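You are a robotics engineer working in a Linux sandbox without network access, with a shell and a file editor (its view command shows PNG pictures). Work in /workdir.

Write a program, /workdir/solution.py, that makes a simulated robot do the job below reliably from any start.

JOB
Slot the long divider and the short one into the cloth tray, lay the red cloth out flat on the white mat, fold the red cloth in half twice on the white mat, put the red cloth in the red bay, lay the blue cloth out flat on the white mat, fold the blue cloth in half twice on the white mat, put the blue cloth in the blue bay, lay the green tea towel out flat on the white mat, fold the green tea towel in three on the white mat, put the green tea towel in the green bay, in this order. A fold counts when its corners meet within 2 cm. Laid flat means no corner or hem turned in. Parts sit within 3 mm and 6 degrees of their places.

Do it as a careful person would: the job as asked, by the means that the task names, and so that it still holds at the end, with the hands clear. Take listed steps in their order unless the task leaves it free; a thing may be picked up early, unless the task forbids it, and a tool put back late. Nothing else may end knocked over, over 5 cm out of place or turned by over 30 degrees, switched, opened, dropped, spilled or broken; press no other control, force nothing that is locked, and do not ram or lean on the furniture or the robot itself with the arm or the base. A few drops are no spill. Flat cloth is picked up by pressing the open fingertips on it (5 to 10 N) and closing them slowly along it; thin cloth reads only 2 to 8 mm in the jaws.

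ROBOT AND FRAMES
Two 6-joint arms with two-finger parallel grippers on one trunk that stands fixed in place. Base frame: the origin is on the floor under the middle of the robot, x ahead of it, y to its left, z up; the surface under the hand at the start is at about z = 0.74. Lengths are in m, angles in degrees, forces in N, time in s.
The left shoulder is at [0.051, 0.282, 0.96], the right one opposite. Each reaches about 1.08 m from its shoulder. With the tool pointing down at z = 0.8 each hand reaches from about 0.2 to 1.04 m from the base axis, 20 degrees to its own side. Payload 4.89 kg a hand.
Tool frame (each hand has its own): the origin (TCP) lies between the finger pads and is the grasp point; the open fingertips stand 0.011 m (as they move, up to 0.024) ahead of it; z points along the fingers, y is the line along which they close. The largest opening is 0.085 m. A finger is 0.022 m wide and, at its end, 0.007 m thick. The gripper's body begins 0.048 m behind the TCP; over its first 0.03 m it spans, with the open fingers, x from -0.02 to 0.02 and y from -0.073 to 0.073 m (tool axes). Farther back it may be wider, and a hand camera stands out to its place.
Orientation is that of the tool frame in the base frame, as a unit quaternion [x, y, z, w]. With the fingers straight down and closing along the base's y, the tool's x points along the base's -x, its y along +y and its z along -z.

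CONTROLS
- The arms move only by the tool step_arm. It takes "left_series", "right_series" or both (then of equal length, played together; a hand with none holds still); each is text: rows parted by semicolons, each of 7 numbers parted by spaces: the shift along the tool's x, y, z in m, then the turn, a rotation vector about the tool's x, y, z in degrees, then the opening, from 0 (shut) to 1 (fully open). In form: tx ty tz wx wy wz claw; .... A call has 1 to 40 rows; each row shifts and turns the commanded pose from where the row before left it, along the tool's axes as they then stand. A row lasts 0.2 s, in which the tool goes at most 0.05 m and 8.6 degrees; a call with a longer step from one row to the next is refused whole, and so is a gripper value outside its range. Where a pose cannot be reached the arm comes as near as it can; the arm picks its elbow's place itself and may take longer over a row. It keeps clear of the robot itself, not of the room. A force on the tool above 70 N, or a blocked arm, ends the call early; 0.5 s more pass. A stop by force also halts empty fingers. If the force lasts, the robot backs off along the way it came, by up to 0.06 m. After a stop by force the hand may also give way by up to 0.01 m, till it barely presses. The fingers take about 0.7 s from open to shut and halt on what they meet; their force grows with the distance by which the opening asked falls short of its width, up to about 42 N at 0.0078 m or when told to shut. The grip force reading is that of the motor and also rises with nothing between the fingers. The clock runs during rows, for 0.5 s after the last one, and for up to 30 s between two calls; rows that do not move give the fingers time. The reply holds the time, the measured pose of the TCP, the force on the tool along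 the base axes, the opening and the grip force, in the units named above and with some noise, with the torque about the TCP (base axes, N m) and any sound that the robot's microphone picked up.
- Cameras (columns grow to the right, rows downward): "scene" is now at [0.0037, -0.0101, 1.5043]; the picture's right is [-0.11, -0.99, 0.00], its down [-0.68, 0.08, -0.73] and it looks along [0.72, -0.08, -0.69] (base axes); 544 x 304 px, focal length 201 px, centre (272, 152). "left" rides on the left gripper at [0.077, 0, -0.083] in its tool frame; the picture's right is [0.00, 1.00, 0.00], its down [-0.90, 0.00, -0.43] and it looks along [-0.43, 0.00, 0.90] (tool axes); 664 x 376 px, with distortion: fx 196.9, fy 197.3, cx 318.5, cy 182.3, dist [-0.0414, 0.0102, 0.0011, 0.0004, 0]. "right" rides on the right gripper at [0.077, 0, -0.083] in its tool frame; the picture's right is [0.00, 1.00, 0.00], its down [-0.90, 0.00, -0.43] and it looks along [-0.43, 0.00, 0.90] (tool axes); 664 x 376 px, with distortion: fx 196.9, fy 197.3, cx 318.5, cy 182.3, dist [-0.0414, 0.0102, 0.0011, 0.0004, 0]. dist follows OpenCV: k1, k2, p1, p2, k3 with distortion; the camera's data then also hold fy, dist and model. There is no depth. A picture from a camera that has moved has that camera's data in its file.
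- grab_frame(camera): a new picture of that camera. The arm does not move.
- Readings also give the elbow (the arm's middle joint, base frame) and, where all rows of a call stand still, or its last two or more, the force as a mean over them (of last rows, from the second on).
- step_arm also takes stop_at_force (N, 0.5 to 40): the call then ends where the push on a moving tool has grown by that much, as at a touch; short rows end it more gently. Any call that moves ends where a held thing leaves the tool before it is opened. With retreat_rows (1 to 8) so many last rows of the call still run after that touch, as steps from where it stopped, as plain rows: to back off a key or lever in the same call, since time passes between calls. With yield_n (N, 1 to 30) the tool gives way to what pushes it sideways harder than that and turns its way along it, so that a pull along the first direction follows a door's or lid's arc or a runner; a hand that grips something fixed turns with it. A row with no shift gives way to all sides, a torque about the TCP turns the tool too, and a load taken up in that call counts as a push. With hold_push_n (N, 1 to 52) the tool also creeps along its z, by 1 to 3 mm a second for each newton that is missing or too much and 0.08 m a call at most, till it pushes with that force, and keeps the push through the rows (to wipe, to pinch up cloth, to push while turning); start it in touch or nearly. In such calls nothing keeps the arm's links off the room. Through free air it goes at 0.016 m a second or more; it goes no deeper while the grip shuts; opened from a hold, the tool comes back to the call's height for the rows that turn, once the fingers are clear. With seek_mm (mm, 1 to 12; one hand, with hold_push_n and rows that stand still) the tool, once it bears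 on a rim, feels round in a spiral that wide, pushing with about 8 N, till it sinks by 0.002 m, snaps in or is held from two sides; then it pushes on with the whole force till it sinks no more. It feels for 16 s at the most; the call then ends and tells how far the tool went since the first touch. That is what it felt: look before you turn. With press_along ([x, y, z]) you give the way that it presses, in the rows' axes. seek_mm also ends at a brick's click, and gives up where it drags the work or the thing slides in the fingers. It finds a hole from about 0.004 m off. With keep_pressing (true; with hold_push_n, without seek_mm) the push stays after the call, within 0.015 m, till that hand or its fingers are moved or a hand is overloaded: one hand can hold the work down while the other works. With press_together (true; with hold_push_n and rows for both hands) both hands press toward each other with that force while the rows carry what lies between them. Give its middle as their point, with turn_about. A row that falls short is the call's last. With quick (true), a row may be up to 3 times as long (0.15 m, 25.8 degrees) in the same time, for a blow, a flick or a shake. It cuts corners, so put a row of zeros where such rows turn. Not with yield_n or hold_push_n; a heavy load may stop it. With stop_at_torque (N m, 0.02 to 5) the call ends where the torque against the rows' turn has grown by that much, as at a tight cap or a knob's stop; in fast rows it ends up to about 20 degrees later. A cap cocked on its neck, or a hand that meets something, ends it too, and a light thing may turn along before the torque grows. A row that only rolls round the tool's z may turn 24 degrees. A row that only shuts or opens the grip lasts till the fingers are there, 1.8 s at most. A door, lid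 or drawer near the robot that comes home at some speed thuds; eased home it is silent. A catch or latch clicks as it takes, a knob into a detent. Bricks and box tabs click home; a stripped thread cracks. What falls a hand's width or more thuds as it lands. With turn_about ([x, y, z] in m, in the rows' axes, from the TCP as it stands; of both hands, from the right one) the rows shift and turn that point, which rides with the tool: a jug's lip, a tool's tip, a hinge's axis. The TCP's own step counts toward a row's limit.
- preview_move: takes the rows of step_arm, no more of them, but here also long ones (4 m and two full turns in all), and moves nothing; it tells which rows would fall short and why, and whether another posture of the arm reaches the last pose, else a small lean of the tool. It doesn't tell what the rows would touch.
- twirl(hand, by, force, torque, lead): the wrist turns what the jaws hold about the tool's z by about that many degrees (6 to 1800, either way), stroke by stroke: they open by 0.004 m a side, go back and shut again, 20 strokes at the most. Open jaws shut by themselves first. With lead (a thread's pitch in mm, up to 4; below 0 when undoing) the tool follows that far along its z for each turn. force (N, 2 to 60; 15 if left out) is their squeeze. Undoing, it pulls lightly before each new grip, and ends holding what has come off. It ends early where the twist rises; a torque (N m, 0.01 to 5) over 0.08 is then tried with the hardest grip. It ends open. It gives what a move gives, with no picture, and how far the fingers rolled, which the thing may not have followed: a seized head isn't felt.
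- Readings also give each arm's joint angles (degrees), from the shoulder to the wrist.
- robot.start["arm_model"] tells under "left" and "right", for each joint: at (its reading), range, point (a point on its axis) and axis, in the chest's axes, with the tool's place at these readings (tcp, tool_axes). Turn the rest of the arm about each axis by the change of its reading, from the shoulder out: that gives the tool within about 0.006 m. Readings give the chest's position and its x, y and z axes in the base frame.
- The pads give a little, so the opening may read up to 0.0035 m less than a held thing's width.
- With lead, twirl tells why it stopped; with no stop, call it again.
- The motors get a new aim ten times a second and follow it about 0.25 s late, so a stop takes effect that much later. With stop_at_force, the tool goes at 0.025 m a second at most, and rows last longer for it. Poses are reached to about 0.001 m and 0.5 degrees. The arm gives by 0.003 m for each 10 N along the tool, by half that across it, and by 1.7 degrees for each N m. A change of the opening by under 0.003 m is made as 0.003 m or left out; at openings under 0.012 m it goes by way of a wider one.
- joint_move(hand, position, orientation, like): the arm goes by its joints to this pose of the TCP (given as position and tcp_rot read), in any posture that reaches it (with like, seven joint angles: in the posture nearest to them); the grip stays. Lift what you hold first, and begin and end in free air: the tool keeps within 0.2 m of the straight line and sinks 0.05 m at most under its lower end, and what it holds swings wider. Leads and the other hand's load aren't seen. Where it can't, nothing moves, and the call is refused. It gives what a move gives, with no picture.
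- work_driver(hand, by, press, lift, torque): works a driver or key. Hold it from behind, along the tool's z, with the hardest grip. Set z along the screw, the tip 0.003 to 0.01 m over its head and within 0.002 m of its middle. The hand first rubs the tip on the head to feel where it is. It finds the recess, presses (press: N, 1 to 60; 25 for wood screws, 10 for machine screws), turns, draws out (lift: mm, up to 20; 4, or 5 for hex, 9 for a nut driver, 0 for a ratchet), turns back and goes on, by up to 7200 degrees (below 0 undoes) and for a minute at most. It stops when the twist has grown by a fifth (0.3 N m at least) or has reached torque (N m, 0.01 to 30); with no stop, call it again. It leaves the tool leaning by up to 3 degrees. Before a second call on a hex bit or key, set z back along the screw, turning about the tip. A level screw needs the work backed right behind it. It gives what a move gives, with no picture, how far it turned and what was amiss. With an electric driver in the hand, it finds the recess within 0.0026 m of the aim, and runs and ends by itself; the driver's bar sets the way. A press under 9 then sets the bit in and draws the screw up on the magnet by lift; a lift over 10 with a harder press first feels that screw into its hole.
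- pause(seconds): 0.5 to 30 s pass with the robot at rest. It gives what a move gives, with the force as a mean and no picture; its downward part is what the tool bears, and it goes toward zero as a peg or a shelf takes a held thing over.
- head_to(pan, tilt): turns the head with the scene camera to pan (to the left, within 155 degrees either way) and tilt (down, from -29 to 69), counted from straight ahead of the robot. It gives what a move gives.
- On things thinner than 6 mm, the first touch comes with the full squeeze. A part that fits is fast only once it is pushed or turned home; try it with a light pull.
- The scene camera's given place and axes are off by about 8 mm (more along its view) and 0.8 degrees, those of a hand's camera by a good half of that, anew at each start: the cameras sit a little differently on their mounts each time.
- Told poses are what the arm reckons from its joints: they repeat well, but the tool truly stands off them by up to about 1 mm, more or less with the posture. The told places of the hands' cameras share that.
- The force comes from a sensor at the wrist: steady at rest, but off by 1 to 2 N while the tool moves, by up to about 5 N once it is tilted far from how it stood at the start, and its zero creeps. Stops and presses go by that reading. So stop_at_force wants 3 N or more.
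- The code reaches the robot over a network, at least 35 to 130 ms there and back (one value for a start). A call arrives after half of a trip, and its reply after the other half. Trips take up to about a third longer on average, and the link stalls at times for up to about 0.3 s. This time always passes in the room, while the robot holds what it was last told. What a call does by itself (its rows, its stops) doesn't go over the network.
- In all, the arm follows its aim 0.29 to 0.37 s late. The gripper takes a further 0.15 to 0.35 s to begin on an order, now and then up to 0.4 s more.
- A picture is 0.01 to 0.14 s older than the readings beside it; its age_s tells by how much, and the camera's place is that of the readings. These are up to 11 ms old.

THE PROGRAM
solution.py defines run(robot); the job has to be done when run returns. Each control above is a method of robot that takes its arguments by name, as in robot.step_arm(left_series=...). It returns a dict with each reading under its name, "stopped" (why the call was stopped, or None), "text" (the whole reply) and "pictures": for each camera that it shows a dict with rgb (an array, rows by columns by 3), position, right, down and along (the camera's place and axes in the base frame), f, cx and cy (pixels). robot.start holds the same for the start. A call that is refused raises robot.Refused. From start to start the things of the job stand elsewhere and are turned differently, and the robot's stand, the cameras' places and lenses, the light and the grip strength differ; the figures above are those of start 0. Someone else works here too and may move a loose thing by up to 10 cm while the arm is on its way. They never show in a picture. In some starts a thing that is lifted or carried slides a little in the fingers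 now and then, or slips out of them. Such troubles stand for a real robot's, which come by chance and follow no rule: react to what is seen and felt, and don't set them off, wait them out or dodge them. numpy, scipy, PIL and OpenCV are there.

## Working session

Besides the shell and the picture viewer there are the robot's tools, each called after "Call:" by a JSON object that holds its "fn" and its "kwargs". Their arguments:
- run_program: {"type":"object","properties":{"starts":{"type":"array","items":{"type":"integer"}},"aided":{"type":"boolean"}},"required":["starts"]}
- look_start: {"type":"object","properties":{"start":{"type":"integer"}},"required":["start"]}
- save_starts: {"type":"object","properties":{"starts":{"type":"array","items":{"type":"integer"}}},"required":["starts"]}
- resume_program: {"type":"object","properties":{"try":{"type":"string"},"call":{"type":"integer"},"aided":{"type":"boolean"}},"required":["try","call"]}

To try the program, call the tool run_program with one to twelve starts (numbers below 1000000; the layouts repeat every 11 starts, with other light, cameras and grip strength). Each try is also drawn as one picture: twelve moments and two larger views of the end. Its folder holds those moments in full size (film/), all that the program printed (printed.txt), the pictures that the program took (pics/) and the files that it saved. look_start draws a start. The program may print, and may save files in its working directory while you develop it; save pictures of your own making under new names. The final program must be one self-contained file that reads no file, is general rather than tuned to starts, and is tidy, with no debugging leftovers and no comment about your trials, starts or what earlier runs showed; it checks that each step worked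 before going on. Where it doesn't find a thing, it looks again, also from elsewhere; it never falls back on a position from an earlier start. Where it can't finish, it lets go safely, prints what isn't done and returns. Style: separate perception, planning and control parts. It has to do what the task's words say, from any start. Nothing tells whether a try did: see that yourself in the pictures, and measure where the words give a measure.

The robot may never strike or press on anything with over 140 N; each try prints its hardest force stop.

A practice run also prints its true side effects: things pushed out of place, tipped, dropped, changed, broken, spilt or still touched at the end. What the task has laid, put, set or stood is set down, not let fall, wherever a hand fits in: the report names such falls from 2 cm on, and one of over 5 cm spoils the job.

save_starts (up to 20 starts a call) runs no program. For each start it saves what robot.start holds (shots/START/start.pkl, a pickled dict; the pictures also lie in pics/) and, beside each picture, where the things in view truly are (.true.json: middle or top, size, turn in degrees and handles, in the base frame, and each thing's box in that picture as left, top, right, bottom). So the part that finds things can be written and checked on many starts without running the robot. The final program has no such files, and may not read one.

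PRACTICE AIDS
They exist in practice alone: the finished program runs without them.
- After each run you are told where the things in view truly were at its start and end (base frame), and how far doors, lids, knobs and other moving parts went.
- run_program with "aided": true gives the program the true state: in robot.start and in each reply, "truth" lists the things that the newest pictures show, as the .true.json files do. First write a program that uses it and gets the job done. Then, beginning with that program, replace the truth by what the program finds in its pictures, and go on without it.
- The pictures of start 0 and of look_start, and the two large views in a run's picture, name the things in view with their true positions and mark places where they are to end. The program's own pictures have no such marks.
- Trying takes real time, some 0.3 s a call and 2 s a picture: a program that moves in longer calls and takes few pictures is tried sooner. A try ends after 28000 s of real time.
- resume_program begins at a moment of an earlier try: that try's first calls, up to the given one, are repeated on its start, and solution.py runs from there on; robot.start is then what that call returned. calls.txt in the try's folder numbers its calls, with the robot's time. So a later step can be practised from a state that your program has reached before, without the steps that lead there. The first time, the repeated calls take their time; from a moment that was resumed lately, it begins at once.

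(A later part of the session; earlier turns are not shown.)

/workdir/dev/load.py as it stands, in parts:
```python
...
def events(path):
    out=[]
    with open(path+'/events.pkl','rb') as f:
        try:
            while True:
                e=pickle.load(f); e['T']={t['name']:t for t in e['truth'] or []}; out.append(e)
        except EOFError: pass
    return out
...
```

```bash
cd /workdir; cat dev/dbg.py dev/devlib.py dev/xv.py dev/xc.py dev/x18.py dev/build.sh
```

```text
# ---- development only ----
import time, pickle, traceback
np.set_printoptions(precision=3,suppress=True,linewidth=200)
_LOG=[None]; _N=[0]; _T0=time.time(); _H=[None]
def log(*a):
    if _LOG[0] is None: _LOG[0]=open('log.txt','w')
    print(*a,file=_LOG[0],flush=True)
_call0=Hands.call
_ARMS={}
def _gap(H):
    if not _ARMS: _ARMS.update({h:ArmModel(H.robot.start['arm_model'][h],np.array(H.robot.start['chest position'])) for h in SIDES})
    a,b=(_ARMS[h].posture(H.pose(h)) for h in SIDES); d=np.linalg.norm(a.balls[:,None]-b.balls[None],axis=2)-a.radii[:,None]-b.radii[None]
    return f"GAP {d.min():.3f} {tuple(int(i) for i in np.unravel_index(d.argmin(),d.shape))}" if d.min()<0.04 else ''
_EV=[None]
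def ev(name_,**k):
    if _EV[0] is None: _EV[0]=open('events.pkl','wb')
    pickle.dump(dict(k,ev=name_,n=_N[0],poses={h:(p.p,p.R) for h,p in _H[0].poses().items()},open={h:_H[0].opening(h) for h in SIDES},truth=_H[0].state.get('truth')),_EV[0]); _EV[0].flush()
def _call(self,control,**k):
    _H[0]=self
    t=time.time(); c=self.state['clock']; r=_call0(self,control,**k); _N[0]+=1
    s=self.state
    extra=[l for l in r['text'].split('\n') if not l.startswith(('clock','left_','right_','chest','head','left joints','right joints','taken','hardest','stops so'))]
    log(f"[{_N[0]}] {control} {k.get('camera','')} {time.time()-t:.0f}s t={s['clock']}",
        *[f"{h[0]}:{np.array(s[h+'_position'])} o={s[h+'_opening']} F={s[h+'_force']}" for h in SIDES if h+'_series' in k],' | '.join(extra)[:230],_gap(self))
    if control=='grab_frame':
        d=dict(r['pictures'][k['camera']]); rgb=d.pop('rgb')
        cv2.imwrite(f"g{_N[0]:04d}_{k['camera']}.png",rgb[...,::-1])
        m=self.mount.get(k['camera'])
        pickle.dump(dict(cam=d,truth=r.get('truth'),mount=None if m is None else (m.p,m.R),state={a:b for a,b in s.items() if a.startswith(SIDES)}),open(f"g{_N[0]:04d}_{k['camera']}.pkl",'wb'))
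    return r
Hands.call=_call
def truth(name):
    for t in _H[0].state.get('truth') or []:
        if t['name'].startswith(name) and 'bay' not in t['name'].replace(name,'') and 'gun' not in t['name']: return t
def show(name,tag=''):
    t=truth(name); ev(tag,colour=name)
    if t is None: return
    c=np.array(t['own_corners']); log('    *',tag,name,'open',t['lies_open'],c.tolist(),'sides',np.linalg.norm(c-np.roll(c,-1,0),axis=1),'top',t['top_z'])
    return c

import os
CL={c.colour:c for c in CLOTHS}
CUR=[CLOTHS[0]]; VAR={}; CAP=[1e9]
RNG=np.random.default_rng(int.from_bytes(os.urandom(4),'little'))
def pick(*a): return a[int(RNG.integers(len(a)))]
class TimeUp(Exception): pass
def around(cls,name,before=None,after=None):
    f=getattr(cls,name)
    def g(self,*a,**k):
        if before: before(self,*a,**k)
        r=f(self,*a,**k)
        if after: after(self,r,*a,**k)
        return r
    setattr(cls,name,g)
def resumed(robot,src,waiting=None):
    import glob
    H=Hands(robot); _H[0]=H; st=robot.start
    reach=Reach({h:ArmModel(st['arm_model'][h],np.array(st['chest position'])) for h in SIDES})
    for s in SIDES: H.mount[s]=Pose(*pickle.load(open(sorted(glob.glob(f'/workdir/runs/{src}/g*_{s}.pkl'))[-1],'rb'))['mount'])
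    my=[-.08,-.13,-.18,-.08,-.03,-.08,-.28,-.08,-.03,-.38,-.08][int(src.split('start')[1])%11]
    reach.wall_y=my-0.56; bench=Bench(np.array([0.74,my]),0.0,np.array([0.29,0.38]),0.742,0.572); M=Mover(H,reach)
    W=ClothHandler(H,M,bench,Tray(M,bench))
    if waiting: W.waiting=[CL[c] for c in waiting]
    return W
_SEEN=[None,None]
def picture(W,o,text,marks=(),lines=(),half=0.22):
    g=Grid(o.centre,half,0.001); pic=W.pictures[-1]; im=pic.sample(pic.rgb,g.points(0.745)); im=(255*(np.clip(im,0,255)/255)**0.75).astype(np.uint8)[...,::-1].copy()
    P=lambda q:tuple(int(v) for v in g.to_pixels(q)); t=truth(CUR[0].name)
    cv2.polylines(im,[g.to_pixels(o.points).astype(np.int32)],True,(0,255,255),1)
    if t:
        for q in t['own_corners']: cv2.circle(im,P(q),3,(0,255,0),-1)
    for q in marks: cv2.circle(im,P(q),9,(255,200,0),2)
    for a,b in lines: cv2.arrowedLine(im,P(a),P(b),(255,255,255),2,tipLength=0.15)
    text=f"{_N[0]} {t['lies_open'] if t else ''}/{CUR[0].openness(o):.2f} {text}"
    cv2.putText(im,text,(3,im.shape[0]-8),0,0.75,(0,0,0),4); cv2.putText(im,text,(3,im.shape[0]-8),0,0.75,(255,255,255),2)
    cv2.imwrite(f'd{_N[0]:04d}.png',im)
def mm(v): return np.round(np.asarray(v)*1000).astype(int).tolist()
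def gaps():
    t=truth(CUR[0].name)
    if not t: return ''
    c=np.array(t['own_corners']); return f"true {mm(side_lengths(c))} z {mm(c[:,2]-0.742)} top {mm(t['top_z']-0.742)}"
def _found(W,o,cloth,layers=1):
    _SEEN[:]=[W,o]; CUR[0]=cloth; t=truth(cloth.name); ev('view',colour=cloth.colour,area=cloth.openness(o),points=o.points[::3])
    log('  VIEW',cloth.colour,t and t['lies_open'],f'{cloth.openness(o):.2f}','at',mm(o.centre-W.bench.mat),'box',mm(side_lengths(long_side_first(o.box()))[:2]),round(wrap(long_bearing(o.box()),180)),gaps(),f'T{time.time()-_T0:.0f}')
    picture(W,o,'')
    if time.time()-_T0>CAP[0]: raise TimeUp
around(ClothHandler,'find',after=_found)
_tp=[0]
def _planned(S,step,o,others):
    W=_SEEN[0]; fl=find_flaws(o,S.cloth.size) if S.history[-1]>NEARLY_FLAT else []; ft=[(f.kind[0],round(bearing(f.outward)),mm(f.depth)) for f in fl]; dt=f'{time.process_time()-_tp[0]:.1f}s'
    if isinstance(step,Move):
        h=step.hold; sp=step.course.fall[-1].spin; dr=round(bearing(step.course.fall[-1].middle-step.course.fall[-2].middle)); flip=abs(wrap(bearing(h.outward)+sp-dr))>90
        pn={0.015:'',0.03:'top',0.028:'deep',0.026:''}[h.pinch.inset]; VAR.update(rel=pick('plain','unpinch'))
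        text=f"{h.kind[0]}{pn} {h.promise:.2f} d{dr}{'F'*int(flip)} s{sp:.0f}"; picture(W,o,text,h.places)
        ev('plan',what='lift',kind=h.kind,places=h.places,pinch=pn,draw=dr,spin=sp,flip=flip,var=dict(VAR),flaws=ft,colour=S.cloth.colour)
        log('  PLAN lift',text,'cost',round(step.cost,2),'span',mm(step.rig.span),'pitch',[round(length(yaw_and_tilt(p.R)[1])) for p in step.rig.spots.values()],VAR,'stale',S.stale,ft,dt)
    elif isinstance(step,Comb):
        a=step.spots[step.sweeper].p; picture(W,o,f'comb {step.press}',[step.spots[other_side(step.sweeper)].p],[(a,a+step.stroke)])
        ev('plan',what='comb',press=step.press,flaws=ft,dir=round(bearing(step.stroke)),colour=S.cloth.colour); log('  PLAN comb',step.press,round(bearing(step.stroke)),ft,dt)
    elif isinstance(step,Slide):
        what='overhang' if min(p.p[0] for p in step.poses[1:])<step.poses[-1].p[0]-0.03 else 'shift'
        picture(W,o,f'{what} {step.spin:.0f}',[step.poses[0].p]); ev('plan',what=what,flaws=ft,spin=step.spin,colour=S.cloth.colour); log('  PLAN',what,round(step.spin),ft,dt)
    else: picture(W,o,'FLAT'); ev('flat',colour=S.cloth.colour); log('  FLAT',S.cloth.colour,len(S.history),ft)
around(Spreading,'next_step',lambda *a:_tp.__setitem__(0,time.process_time()),_planned)
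def _pinched(K,ok,move,pin=None):
    ev('pinch',ok=ok,kind=move.hold.kind); log('    pinch',move.hold.kind,{s[0]:round(K.hands.opening(s)*1000,1) for s in move.rig.spots},'' if ok else 'MISSED')
around(ClothHands,'pinch',after=_pinched)
around(ClothHands,'stretch',after=lambda K,rig,move,widest:log('    stretch',mm([move.rig.span,rig.span,widest.span]),{s[0]:round(K.hands.opening(s)*1000,1) for s in SIDES}))
around(ClothHands,'follow',after=lambda K,r,path,speed:(r and K.holding(path[0])) or log('    LOST',{s[0]:round(K.hands.opening(s)*1000,1) for s in path[0]}))
def _course(tag):
    def f(K,move,pin=None):
        W,o=_SEEN; last=move.course.fall[-1]
        log('  PLAN',tag if not pin else 'part',move.hold.kind,list(move.rig.spots),'cost',round(move.cost,2),'pitch',[round(length(yaw_and_tilt(p.R)[1])) for p in move.rig.spots.values()],'end',last.middle,round(last.spin),mm(np.array(last.tilt)/1000))
        ev('plan',what=tag if not pin else 'part',colour=CUR[0].colour)
        if tag=='fold' or pin: picture(W,o,tag if not pin else 'part',list(move.hold.places)+[p.p for p in (pin or {}).values()],[(move.hold.middle,last.middle)])
    return f
around(ClothHands,'drape',_course('fold')); around(ClothHands,'carry',_course('stow'))
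def _bay(W,o,cloth):
    ev('bay',colour=cloth.colour); b=W.tray.bay(cloth.colour); t=truth('cloth tray')
    if o: picture(W,o,'bay'); log('  BAY',cloth.colour,lies_in_bay(o,cloth,b),'at',mm(o.centre-b.p[:2]),'box',mm(side_lengths(long_side_first(o.box()))[:2]),round(wrap(long_bearing(o.box()),90)),f'area {o.area/np.prod(cloth.sizes[-1]):.2f}',gaps(),'tray err',t and mm(W.tray.pose.p[:2]-t['centre'][:2]))
    else: log('  BAY none')
around(ClothHandler,'look_into_bay',after=_bay)
around(ClothHandler,'regroup',lambda W,s:log('  SETBACK',s))
around(ClothHandler,'put_away',after=lambda W,r,c:log('  DONE',c.colour,W.rounds,f'T{time.time()-_T0:.0f}'))
around(DividerHandler,'slot',after=lambda P,r,D:log('  DONE',D.name,truth(D.name) and (truth(D.name)['centre'],truth(D.name)['yaw']),f'T{time.time()-_T0:.0f}'))
DividerHandler.note=lambda self,tag,D,pose,*rest:tag in('setback','tray moved') and log('  DIV',tag,D.name,*rest)
_run0=run
def run(robot):
    try: _run0(robot)
    except Exception: log(traceback.format_exc())
    log('real',time.time()-_T0)

# variants under test
_rel0=ClothHands.release
def _release(self,move):
    H=self.hands; S=list(move.rig.spots)
    if VAR.get('rel')!='unpinch' or move.hold.kind!='hem': return _rel0(self,move)
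    d=at_height(unit(move.course.fall[-1].middle-move.course.fall[-2].middle),0); P={s:H.pose(s).raised(-0.007) for s in S}
    H.move(P,dict(rows=1),{s+'_claw':0.12 for s in S},dict({s:P[s].shifted(0.02*d).raised(-0.002) for s in S},**{s+'_claw':0.6 for s in S},rows=4),dict(rows=1),{s:P[s].shifted(0.02*d).backed(0.06) for s in S})
ClothHands.release=_release
_co0=Spreading.courses
def _courses(self,hold,outline):
    cs=_co0(self,hold,outline)
    if hold.kind=='hem' and self.chance.random()<0.4:
        cs+=list(self.planner.laying(Hold(hold.kind,hold.places,-hold.outward,hold.drop,hold.pinch),outline.centre,self.planner.place_for(self.cloth),{0:0.2}))
    return cs
Spreading.courses=_courses
Spreading.comb_press=lambda self,flaw:pick(-3.0,1.5)
CAP[0]=3600
def run(robot):
    W=resumed(robot,'028_start3'); P=DividerHandler(W.hands,W.mover,W.bench,W.tray)
    P.last_seen['short divider']=np.array([0.94,0.18,0.86]); P.regroup()
    try: P.slot(DIVIDERS[1])
    except Exception: log(traceback.format_exc())
    log('real',time.time()-_T0)
#!/bin/bash
# usage: build.sh [extra files]; the parts first, then the extras
cd /workdir; cat dev/p[0-9]*.py "$@" > solution.py; python3 -m py_compile solution.py && wc -l solution.py
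```

```bash
cd /workdir; cat dev/p2b_cloth.py; cat dev/p2_cam.py; cat dev/load.py | head -80
```

```text
# --- Cloth ---------------------------------------------------------------------------

FREE_ROWS = 195     # a hand's picture shows no part of its own open gripper above this row


def unhidden(picture):
    """Where a hand's picture is not covered by its own black gripper."""
    bright = cv2.GaussianBlur(picture.rgb.max(axis=2), (0, 0), 1.0)
    tinted = np.maximum.reduce([colour_score(picture.rgb, c) for c in ("red", "green", "blue")]) > 1
    hidden = (bright < 110) & ~tinted
    hidden[:FREE_ROWS] = False
    hidden = cv2.morphologyEx(hidden.astype(np.uint8), cv2.MORPH_OPEN, np.ones((5, 5), np.uint8))
    return cv2.dilate(hidden, np.ones((7, 7), np.uint8)) == 0


def colour_map(pictures, colour, grid, z):
    """The colour's score on a level plane: the least of the pictures that show a place, 0 where none does."""
    points = grid.points(z)
    scores = [np.where(p.sample(unhidden(p), points) > 0.99, p.sample(colour_score(p.rgb, colour), points), np.inf)
              for p in pictures]
    score = np.min(scores, axis=0)
    return np.where(np.isfinite(score), score, 0.0), np.isfinite(score)


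@dataclass
class Vertex:
    """A place where an outline turns left, by so many degrees."""
    index: int
    at: np.ndarray
    turn: float

    @property
    def likeness(self):
        """From 0 to 1, how likely it is one of the cloth's own corners."""
        return float(np.interp(self.turn, [30, 45, 70, 110], [0.1, 0.3, 0.8, 1.0]))


class Outline:
    """The outline of a cloth seen from above, as points 1 mm apart that run anticlockwise."""

    def __init__(self, mask, grid, whole):
        self.mask, self.grid, self.whole = mask, grid, whole
        contour = max(cv2.findContours(mask.astype(np.uint8), cv2.RETR_EXTERNAL, cv2.CHAIN_APPROX_NONE)[0], key=len)
        points = ndimage.gaussian_filter1d(grid.to_world(contour[:, 0]), 1.5, axis=0, mode="wrap")
        if cv2.contourArea(points.astype(np.float32), oriented=True) < 0:
            points = points[::-1]
        points = np.vstack([points, points[:1]])
        run = np.r_[0, np.cumsum(np.linalg.norm(np.diff(points, axis=0), axis=1))]
        marks = np.arange(0, run[-1], 0.001)
        self.points = np.stack([np.interp(marks, run, points[:, k]) for k in (0, 1)], -1)
        self.area = float(mask.sum()) * grid.cell ** 2
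        self.centre = grid.to_world(np.argwhere(mask).mean(axis=0)[::-1])

    def point(self, index):
        return self.points[index % len(self.points)]

    def stretch(self, first, last):
        """The points from one index to another, going round."""
        return self.point(first + np.arange((last - first) % len(self.points) + 1))

    def nearest(self, xy):
        return self.points[np.argmin(np.linalg.norm(self.points - xy, axis=1))]

    def covers(self, xy):
        return self.grid.pick(self.mask, xy)

    def inner(self, depth):
        """Places 4 mm apart that lie at least this deep inside, or else the deepest."""
        deep = ndimage.distance_transform_edt(self.mask)[::4, ::4] * self.grid.cell
        return self.grid.to_world(4 * np.argwhere(deep >= min(depth, deep.max()))[:, ::-1])

    def vertices(self):
        def turning(step):
            ahead, behind = ((way * (np.roll(self.points, -way * step, axis=0) - self.points)) @ [1, 1j] for way in (1, -1))
            return np.angle(ahead / behind, deg=True)

        wide = turning(22)
        sharp = wide + 0.5 * turning(9)
        peaks = (sharp == ndimage.maximum_filter1d(sharp, 41, mode="wrap")) & (wide > 28)
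        return [Vertex(int(k), self.points[k], float(wide[k])) for k in np.flatnonzero(peaks)]

    def box(self):
        """The corners, anticlockwise, of the smallest rectangle round the outline."""
        corners = cv2.boxPoints(cv2.minAreaRect(self.points.astype(np.float32) * 1000)).astype(float) / 1000
        return corners if left_of(corners[1] - corners[0]) @ (corners[2] - corners[1]) > 0 else corners[::-1]

    def quad(self):
        """The four corners, anticlockwise, of the straight-sided shape that fits the outline best."""
        corners = self.box()
        for _ in range(2):
            along = unit(np.roll(corners, -1, axis=0) - corners)
            nearest = np.argmin([abs((self.points - c) @ left_of(u)) for c, u in zip(corners, along)], axis=0)
            lines = []
            for k in range(4):
                part = self.points[nearest == k]
                part = part[len(part) // 10:] if len(part) > 10 else corners[[k, (k + 1) % 4]]
                fit = cv2.fitLine((part * 1000).astype(np.float32), cv2.DIST_HUBER, 0, 0.01, 0.01)[:, 0].astype(float)
                lines.append((fit[2:] / 1000, fit[:2] if abs(fit[:2] @ along[k]) > 0.9 else along[k]))
            corners = np.array([p + u * ((q - p) @ left_of(v)) / (u @ left_of(v))
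                                for (p, u), (q, v) in zip(lines[-1:] + lines[:-1], lines)])
        return corners


def find_outline(pictures, colour, near, z, shun=None):
    """The largest patch of this colour around a place, leaving out the places that shun tells; None if there is none."""
    grid = Grid(near, 0.3, 0.001)
    score, seen = colour_map(pictures, colour, grid, z)
    mask = score > 1
    if shun is not None:
        mask &= ~shun(grid.points(z))
    mask = cv2.morphologyEx(mask.astype(np.uint8), cv2.MORPH_CLOSE, np.ones((3, 3), np.uint8))
    labels, count = ndimage.label(ndimage.binary_fill_holes(mask))
    if count == 0:
        return None
    index = np.arange(1, count + 1)
    areas = ndimage.sum(mask, labels, index) * grid.cell ** 2
    away = np.linalg.norm(np.array(ndimage.center_of_mass(labels > 0, labels, index)) - grid.count / 2, axis=1) * grid.cell
    best = int(np.argmax(areas * np.exp(-(away / 0.2) ** 2)))
    if areas[best] < 0.003:
        return None
    mask = labels == best + 1
    seen[[0, -1]] = seen[:, [0, -1]] = False
    rim = cv2.dilate(mask.astype(np.uint8), np.ones((5, 5), np.uint8)) > 0
    return Outline(mask, grid, whole=(rim & ~mask & ~seen).sum() < 25)



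def side_lengths(corners):
    return np.linalg.norm(np.roll(corners, -1, axis=0) - corners, axis=1)


def long_side_first(corners):
    return np.roll(corners, -int(side_lengths(corners) @ [1, -1, 1, -1] < 0), axis=0)


def long_bearing(corners):
    a, b, c, d = long_side_first(corners)
    return bearing(b - a + c - d)


@dataclass
class Flaw:
    """A place where a nearly flat cloth falls short of its rectangle by depth: a corner or hem is turned in, or pleated."""
    kind: str
    at: np.ndarray
    outward: np.ndarray
    depth: float


def find_flaws(outline, size, leeway=0.0):
    """The flaws of a cloth that should lie as a rectangle of this size (long, short)."""
    corners, flaws = long_side_first(outline.quad()), []
    for k, (a, b) in enumerate(zip(corners, np.roll(corners, -1, axis=0))):
        along, nearest = unit(b - a), outline.nearest(a)
        if length(a - nearest) > 0.012 + leeway:
            flaws.append(Flaw("corner", nearest, unit(a - nearest), length(a - nearest)))
        lack = size[k % 2] - length(b - a)
        if lack > 0.017 + leeway:
            flaws += [Flaw("hem", end + 0.04 * left_of(along), way * along, lack) for end, way in ((a, -1), (b, 1))]
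        marks = np.linspace(a, b, 13)[3:-3]
        dents = [length(mark - outline.nearest(mark)) * (not outline.covers(mark)) for mark in marks]
        if max(dents) > 0.009 + leeway:
            flaws.append(Flaw("hem", outline.nearest(marks[np.argmax(dents)]), -left_of(along), max(dents)))
    return flaws


def lies_as(outline, size, over=0.012):
    """Whether a cloth covers a rectangle of this size (long, short) and nothing sticks out by more than over."""
    excess = side_lengths(long_side_first(outline.box()))[:2] - size
    return excess.max() < over and excess.min() > -0.02 and outline.area > 0.86 * size[0] * size[1]

# ======================================================================================
# Perception
# ======================================================================================

def white_balanced(rgb):
    """The picture scaled so that the whitest of its bright surfaces reads 200 in each channel."""
    coarse = cv2.blur(rgb, (7, 7))[::3, ::3].reshape(-1, 3).astype(float)
    bright = coarse[coarse.min(axis=1) >= 0.78 * np.percentile(coarse.min(axis=1), 97)]
    coolness = bright[:, 2] / (bright[:, 0] + 1)
    plain = coolness <= 1.2 * np.percentile(coolness, 25)
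    white = np.median(bright[plain & (coolness >= np.percentile(coolness[plain], 80))], axis=0)
    return (rgb * (200 / np.maximum(white, 20))).astype(np.float32)


class Picture:
    """A picture with its camera model; mount corrects the told place of the camera in its own axes."""

    def __init__(self, data, mount=None):
        self.rgb = white_balanced(np.asarray(data["rgb"]))
        axes = np.array([data["right"], data["down"], data["along"]], float).T
        self.told = Pose(np.array(data["position"], float), Rotation.from_matrix(axes).as_matrix())
        self.pose = self.told if mount is None else self.told @ mount
        self.focal = np.array([data["f"], data.get("fy", data["f"])], float)
        self.centre = np.array([data["cx"], data["cy"]], float)
        self.dist = np.array(data.get("dist", [0.0] * 5), float)

    def _distort(self, q):
        k1, k2, p1, p2, k3 = self.dist
        x, y = q[..., 0], q[..., 1]
        r2 = np.minimum(x * x + y * y, 5.0)
        gain = 1 + r2 * (k1 + r2 * (k2 + r2 * k3))
        return np.stack([x * gain + 2 * p1 * x * y + p2 * (r2 + 2 * x * x),
                         y * gain + p1 * (r2 + 2 * y * y) + 2 * p2 * x * y], -1)

    def project(self, points, pose=None):
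        pose = pose or self.pose
        local = (np.asarray(points, float) - pose.p) @ pose.R
        return self._distort(local[..., :2] / np.maximum(local[..., 2:], 1e-4)) * self.focal + self.centre

    def rays(self, pixels):
        seen = (np.asarray(pixels, float) - self.centre) / self.focal
        q = seen.copy()
        for _ in range(12):
            q += seen - self._distort(q)
        return unit(np.concatenate([q, np.ones_like(q[..., :1])], -1)) @ self.pose.R.T

    def on_plane(self, pixels, z):
        rays = self.rays(pixels)
        return self.pose.p + rays * ((z - self.pose.p[2]) / np.minimum(rays[..., 2:], -1e-3))

    def sample(self, image, points, outside=0.0):
        """The values of an image of this picture's size where these points (rows by columns by 3) show."""
        px = self.project(points).astype(np.float32)
        return cv2.remap(image.astype(np.float32), px[..., 0], px[..., 1], cv2.INTER_LINEAR,
                         borderMode=cv2.BORDER_CONSTANT, borderValue=(outside,) * 4)


class Grid:
    """A square raster on a level plane; rows run along x and columns along y."""

    def __init__(self, centre, half, cell):
        self.cell = cell
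        self.count = int(round(2 * half / cell))
        self.origin = np.asarray(centre[:2], float) - half

    def points(self, z):
        x, y = np.meshgrid(np.arange(self.count), np.arange(self.count), indexing="ij")
        return np.stack([self.origin[0] + x * self.cell, self.origin[1] + y * self.cell, np.full(x.shape, z)], -1)

    def to_world(self, pixels):
        return self.origin + np.asarray(pixels, float)[..., ::-1] * self.cell

    def to_pixels(self, xy):
        return ((np.asarray(xy, float)[..., :2] - self.origin) / self.cell)[..., ::-1]

    def pick(self, image, xy):
        px = np.clip(np.round(self.to_pixels(xy)).astype(int), 0, self.count - 1)
        return image[px[..., 1], px[..., 0]]


def colour_score(rgb, colour):
    """How strongly each pixel of a white-balanced picture shows red, green or blue; above 1 it counts as that colour."""
    r, g, b = np.moveaxis(cv2.GaussianBlur(rgb, (0, 0), 0.7), -1, 0)
    if colour == "red":
        return (r - np.maximum(g, b) - 1.5 * np.maximum(g - b - 0.06 * r, 0)) / (8 + 0.24 * np.minimum(r, 95))
    if colour == "green":
        return (g - np.maximum(r, 0.5 * (r + b)) - 2 * np.maximum(b - g, 0)) / (4 + 0.14 * np.minimum(g, 70))
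    return (b - 0.5 * (r + g) - 2 * np.maximum(g - b, 0)) / (6 + 0.15 * np.minimum(b, 90))

import sys, os, pickle, json, glob
PARTS=sorted(glob.glob('/workdir/dev/p[0-9]*.py'))
for f in PARTS: exec(compile(open(f).read(),f,'exec'))
np.set_printoptions(precision=3,suppress=True,linewidth=200)
def start(i): return pickle.load(open(f'/workdir/shots/{i}/start.pkl','rb'))
def shot(path,mount=True):
    path=path.rsplit('.',1)[0]
    d=pickle.load(open(path+'.pkl','rb')); d['cam']['rgb']=cv2.imread(path+'.png')[...,::-1].copy()
    p=Picture(d['cam'],Pose(*d['mount']) if mount and d.get('mount') is not None else None); p.truth={t['name']:t for t in d['truth'] or []}; p.state=d['state']; p.name=path
    return p
def tile(ims,cols):
    H=max(i.shape[0] for i in ims);W=max(i.shape[1] for i in ims)
    ims=[cv2.copyMakeBorder(i,0,H-i.shape[0]+2,0,W-i.shape[1]+2,0) for i in ims]
    while len(ims)%cols: ims.append(ims[0]*0)
    return np.vstack([np.hstack(ims[r:r+cols]) for r in range(0,len(ims),cols)])
def truths(i):
    T={}
    for f in glob.glob(f'/workdir/shots/{i}/pics/*.true.json'):
        d=json.load(open(f)); d=d if isinstance(d,list) else d.get('things',d)
        for t in d: T[t['name']]=t
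    return T
def reach_of(i):
    st=start(i); r=Reach({h:ArmModel(st['arm_model'][h],np.array(st['chest position'])) for h in SIDES}); r.wall_y=truths(i)['white mat']['top'][1]-0.56; return r
def events(path):
    out=[]
    with open(path+'/events.pkl','rb') as f:
        try:
            while True:
                e=pickle.load(f); e['T']={t['name']:t for t in e['truth'] or []}; out.append(e)
        except EOFError: pass
    return out
NAMES={'red':'red cloth','blue':'blue cloth','green':'green tea towel'}
def own(e,c=None): return np.array(e['T'][NAMES[c or e['colour']]]['own_corners'])
def opn(e,c=None): return e['T'][NAMES[c or e['colour']]]['lies_open']
def topz(e,c=None): return e['T'][NAMES[c or e['colour']]]['top_z']
def runs(r): return sorted(glob.glob(f'/workdir/runs/{r}_start*'),key=lambda p:int(p.split('start')[1]))
def dataset(*names):
    D=sum((pickle.load(open(f'/workdir/sets/{n}.pkl','rb')) for n in names),[])
    for d in D:
        g=Grid(d['centre'],0.3,0.001); d['o']=Outline(np.unpackbits(d['mask']).reshape(600,600)>0,g,d['whole'])
        d['C']=next(c for c in CLOTHS if c.colour==d['colour'])
    return D
def planner_for(my):
    r=reach_of(0); r.wall_y=my-0.56; return ClothPlanner(r,Bench(np.array([0.74,my]),0.0,np.array([0.29,0.38]),0.742,0.572))
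def rect(c,sx,sy,yaw=0): return np.asarray(c)+(np.array([[1,1],[-1,1],[-1,-1],[1,-1]])*[sx/2,sy/2])@turn(UP,yaw)[:2,:2].T
def outline_of(poly):
    g=Grid(poly.mean(0),0.3,0.001); m=np.zeros((600,600),np.uint8); cv2.fillPoly(m,[np.round(g.to_pixels(poly)).astype(np.int32)],1); return Outline(m>0,g,True)
```

```bash
cd /workdir; python3 dev/folds.py 031 | head -120; cat /tmp/t10.py
```

```text
  0 n208 r open0.95 z12/13 |F p2.0/2.0 n216 o0.49 [18, 11] t20 |F p2.3 n224 o0.49 [16, 9] t18 |F p2.3 n232 o0.49 [17, 9] t17 |F p2.0 n240 o0.49 [16, 9] t18 |F p2.6 n248 o0.48 [14, 9] t24
  0 n371 r open0.95 z13/13 |F p2.0/2.0 n379 o0.49 [18, 10] t16 |F p3.3 n388 o0.27 [48, 48] t22
  0 n510 r open0.95 z12/12 |F p2.3/2.0 n518 o0.47 [12, 16] t24 |F p3.6 n527 o0.25 [24, 23] t50 |S p6.9 n540 o0.24 [28, 26] t36
  0 n591 b open0.92 z2/14 |F p2.0/2.0 n599 o0.5 [20, 13] t22
  2 n312 r open0.94 z15/15 |F p2.4/6.7 n321 o0.68 [97, 214] t28
  2 n341 r open0.94 z22/22 |F p2.4/2.4 n349 o0.48 [11, 22] t24 |F p2.4 n357 o0.49 [11, 25] t26 |F p3.1 n366 o0.26 [42, 21] t39 |S p6.0 n379 o0.23 [34, 27] t37
  2 n422 b open0.92 z15/15 |F p2.4/2.9 n430 o0.47 [17, 21] t21 |F p3.6 n439 o0.27 [45, 39] t25
  2 n526 b open0.92 z20/20 |F p2.4/2.4 n534 o0.48 [16, 20] t21 |F p3.1 n543 o0.27 [41, 33] t27
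  2 n629 b open0.93 z10/11 |F p2.4/2.9 n637 o0.48 [22, 13] t23 |F p3.1 n646 o0.27 [36, 35] t27
  3 n293 r open0.94 z14/14 |F p2.3/2.3 n301 o0.49 [20, 20] t19 |F p2.3 n310 o0.49 [22, 22] t19 |F p2.3 n318 o0.49 [21, 22] t19 |F p2.7 n327 o0.49 [21, 22] t19 |F p2.7 n335 o0.48 [21, 21] t26
  3 n516 r open0.95 z12/14 |F p2.7/2.3 n524 o0.49 [15, 15] t17 |F p3.4 n533 o0.26 [32, 25] t32 |S p3.4 n546 o0.26 [58, 55] t57
  4 n238 r open0.95 z3/14 |F p2.1/2.1 n246 o0.49 [22, 17] t18 |F p2.4 n254 o0.48 [22, 17] t18 |F p2.8 n262 o0.48 [23, 17] t17 |F p5.3 n272 o0.28 [53, 53] t25
  4 n450 r open0.93 z12/13 |F p2.1/2.1 n458 o0.5 [24, 13] t22 |F p3.2 n468 o0.25 [45, 42] t30 |S p5.6 n481 o0.23 [35, 35] t34
  4 n504 b open0.93 z16/16 |F p2.4/2.1 n512 o0.49 [4, 13] t17 |F p2.8 n520 o0.49 [3, 10] t16 |F p2.8 n528 o0.49 [2, 8] t15 |F p3.2 n537 o0.26 [23, 21] t18 |S p5.9 n551 o0.24 [15, 8] t27
  4 n645 g open0.95 z12/15 |F p2.1/2.4 n653 o0.39 [117, 130, 221, 228] t18
  5 n183 r open0.96 z17/17 |F p2.4/2.4 n191 o0.5 [44, 10] t16 |F p2.0 n200 o0.5 [43, 10] t16 |F p2.0 n208 o0.49 [42, 10] t17 |F p2.0 n216 o0.49 [43, 10] t17 |F p2.4 n225 o0.5 [42, 10] t17
  5 n411 r open0.96 z7/9 |F p2.0/2.4 n419 o0.49 [11, 8] t18 |F p2.4 n428 o0.49 [16, 11] t20 |F p3.3 n437 o0.29 [61, 61] t27
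  7 n179 r open0.96 z16/16 |F p2.5/2.5 n187 o0.48 [16, 8] t21 |F p3.6 n196 o0.26 [33, 22] t32 |S p6.5 n209 o0.24 [27, 26] t34
  7 n284 b open0.94 z16/16 |F p2.5/2.5 n292 o0.49 [36, 33] t24 |F p7.6 n301 o0.26 [178, 178] t53
  7 n400 b open0.91 z17/17 |F p2.9/2.5 n408 o0.49 [11, 42] t25 |F p3.2 n417 o0.28 [56, 56] t35
  7 n639 b open0.95 z18/18 |F p2.5/2.5 n647 o0.48 [19, 22] t28 |F p3.6 n656 o0.26 [56, 51] t34 |S p8.4 n670 o0.25 [47, 43] t29
  8 n241 r open0.95 z12/12 |F p2.3/2.3 n249 o0.5 [6, 9] t14 |F p2.6 n257 o0.49 [8, 10] t18 |F p7.3 n266 o0.26 [33, 33] t28 |S p3.3 n279 o0.24 [57, 56] t45
  8 n380 b open0.97 z12/12 |F p2.0/2.3 n388 o0.49 [5, 5] t16 |F p3.6 n398 o0.26 [21, 21] t30 |S p4.3 n412 o0.27 [57, 57] t42
  8 n631 g open0.93 z13/14 |F p2.3/2.0 n639 o0.39 [126, 139, 224, 230] t28
  9 n206 r open0.95 z5/13 |F p2.4/2.4 n214 o0.49 [6, 8] t16 |F p3.6 n223 o0.26 [34, 33] t33 |S p9.7 n236 o0.24 [57, 57] t34
  9 n278 b open0.98 z11/11 |F p2.0/2.0 n286 o0.51 [9, 20] t11 |F p3.6 n295 o0.26 [52, 52] t22 |S p5.6 n309 o0.25 [46, 46] t31
  9 n442 g open0.94 z16/16 |F p2.0/2.0 n466 o0.41 [141, 141, 234, 235] t17
  9 n635 g open0.93 z18/18 |F p2.0/2.0 n659 o0.36 [112, 116, 219, 232] t22
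 10 n224 r open0.95 z3/11 |F p1.9/2.4 n232 o0.5 [10, 10] t16 |F p1.9 n240 o0.49 [8, 11] t18 |F p2.7 n248 o0.48 [7, 12] t20 |F p3.2 n257 o0.27 [31, 31] t28 |S p8.4 n270 o0.26 [35, 35] t36
 10 n359 b open0.94 z19/19 |F p1.9/1.9 n367 o0.49 [20, 13] t21 |F p2.4 n375 o0.48 [18, 9] t24 |F p2.7 n383 o0.49 [17, 8] t24 |F p8.4 n392 o0.42 [17, 8] t35
 10 n462 b open0.91 z13/14 |F p1.9/2.4 n470 o0.44 [9, 19] t37 |F p4.1 n479 o0.24 [41, 38] t37 |S p3.5 n493 o0.23 [43, 36] t41
 10 n571 g open0.95 z19/19 |F p1.9/1.9 n579 o0.4 [110, 138, 230, 234] t17
 10 n721 g open0.96 z9/17 |F p1.6/1.9 n729 o0.4 [124, 140, 235, 236] t20
 18 n189 r open0.94 z6/11 |F p2.2/2.2 n197 o0.49 [13, 6] t15 |F p3.3 n207 o0.27 [22, 22] t22 |S p7.0 n220 o0.23 [76, 76] t38
 18 n419 r open0.93 z7/13 |F p2.2/2.2 n427 o0.48 [25, 16] t20 |F p3.3 n436 o0.26 [32, 32] t34 |S p4.4 n449 o0.24 [42, 42] t39
 18 n525 b open0.95 z17/17 |F p2.2/2.2 n533 o0.49 [2, 29] t21 |F p5.6 n543 o0.26 [31, 20] t32 |S p4.8 n557 o0.23 [34, 20] t32
 18 n613 g open0.94 z14/15 |F p2.2/2.2 n622 o0.38 [107, 146, 234, 236] t16
 19 n212 r open0.95 z7/11 |F p2.3/2.3 n220 o0.51 [4, 2] t15 |F p3.1 n229 o0.28 [33, 32] t22 |S p8.6 n242 o0.25 [31, 31] t37
 20 n292 r open0.96 z5/12 |F p2.2/2.5 n301 o0.51 [12, 12] t14 |F p3.2 n311 o0.27 [31, 31] t29 |S p6.5 n325 o0.24 [20, 16] t34
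 20 n522 b open0.92 z13/14 |F p2.5/2.9 n530 o0.49 [23, 17] t28 |F p2.9 n539 o0.48 [24, 16] t28 |F p3.6 n549 o0.27 [34, 28] t41 |S p4.3 n563 o0.27 [56, 54] t32
 20 n736 g open0.94 z5/13
 20 n765 g open0.93 z6/13
 20 n793 g open0.93 z6/13
exec(open('/workdir/dev/load.py').read())
st=start(0); print(json.dumps({k:st['arm_model']['left'][k] for k in ('at','range')}))
for my in (-0.03,-0.08,-0.18,-0.28,-0.33,-0.38):
  r=planner_for(my).reach
  for span in (0.21,0.09):
    out=[]
    for s,sg in (('left',1),('right',-1)):
        row=f'{s[0]}:'
        for flip in (90,-90):
            for splay in (-15,0,15,30,45):
                res=[]
                for phi,x,z in ((5,0.49,0.741),(5,0.545,0.741),(45,0.58,0.82),(80,0.67,0.86),(100,0.775,0.77),(120,0.775,0.77),(135,0.775,0.77)):
                    R=swung((90-phi,0))@turn([1,0,0],-sg*splay)@tool_down(flip)
                    res.append(r.fits(s,Pose(np.array([x,my+sg*span/2,z]),R)))
                row+=' '+''.join('+' if v else '.' for v in res)
            row+=' |'
        out.append(row)
    if span>0.2: print(my,span,out[0],'\n          ',out[1])
R=swung((85,0))@turn([1,0,0],-30)@tool_down(90); print(R[:,2], R[:,0])
```

View /workdir/start0/pics/000_scene.png

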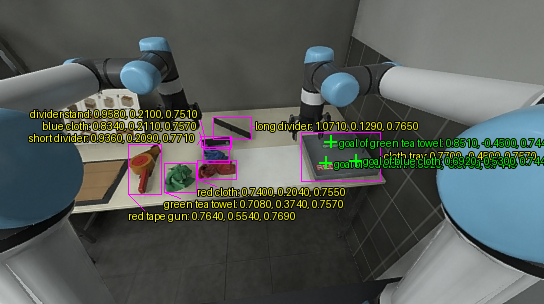

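```bash
cd /workdir; python3 - <<'E'
exec(open('/workdir/dev/load.py').read())
E=events('/workdir/runs/031_start19')
for e in E:
    if e['n']==220 and e['ev']=='view':
        for k,t in e['T'].items():
            if 'red' in k or 'mat' in k: print(json.dumps(t)[:1500])
E
cat dev/fpics.py; python3 dev/fpics.py 031 300 19:212,220,229,242 9:206,214,223,236 8:380,388,398,412; ls runs/031_start19 | grep -v '^[gd]0'; cat runs/031_start19/printed.txt | tail -20
```

```text
{"name": "red cloth", "centre": [0.757, -0.028, 0.745], "corners": [[0.816, 0.093, 0.743], [0.697, 0.094, 0.753], [0.694, -0.148, 0.751], [0.814, -0.152, 0.745]], "top_z": 0.757, "own_corners": [[0.812, 0.095, 0.743], [0.816, 0.093, 0.743], [0.814, -0.152, 0.745], [0.812, -0.151, 0.743]], "lies_open": 0.51}
{"name": "white mat", "top": [0.74, -0.03, 0.742], "size": [0.38, 0.29], "yaw": -90.0}
{"name": "red bay", "top": [0.692, -0.32, 0.744], "size": [0.156, 0.159], "yaw": -90.0}
# fpics.py RUN SIZE start:n,n,n ...  top views at these call numbers with true corners
import sys
exec(open('/workdir/dev/load.py').read())
run,size=sys.argv[1],int(sys.argv[2]); rows=[]
for a in sys.argv[3:]:
    s,ns=a.split(':'); r=f'/workdir/runs/{run}_start{s}'; E=events(r); row=[]
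    for n in map(int,ns.split(',')):
        e=next(e for e in E if e['n']==n and e['ev'] in('view','bay')); c=own(e)
        fs=[f for k in (n,n-1) for f in glob.glob(r+f'/g{k:04d}_*.png')]; ps=[shot(f) for f in fs]; m=np.array(e['T'][NAMES[e['colour']]]['centre'])
        p=min(ps,key=lambda p:length((p.pose.p-m)[:2])); half=0.2 if opn(e)>0.8 else 0.15 if opn(e)>0.33 else 0.1
        g=Grid(m,half,2*half/size); im=p.sample(p.rgb,g.points(0.748)); im=(255*(np.clip(im,0,255)/255)**0.7).astype(np.uint8)[...,::-1].copy()
        for k,q in enumerate(c):
            px=tuple(int(v) for v in g.to_pixels(p.on_plane(p.project(q),0.748))); cv2.circle(im,px,3,(0,255,255),-1); cv2.putText(im,f'{k}:{int(1000*(q[2]-0.742))}',(px[0]+3,px[1]-3+10*(k%2)),0,0.38,(0,0,0),1)
        cv2.putText(im,f'{s} n{n}',(3,14),0,0.5,(0,0,0),1); row.append(im)
    rows.append(row)
w=max(map(len,rows)); cv2.imwrite('/workdir/v/a.png',tile(sum((r+[r[0]*0]*(w-len(r)) for r in rows),[]),w))
calls.txt
events.pkl
film
film.png
log.txt
pics
printed.txt
solution.py
```

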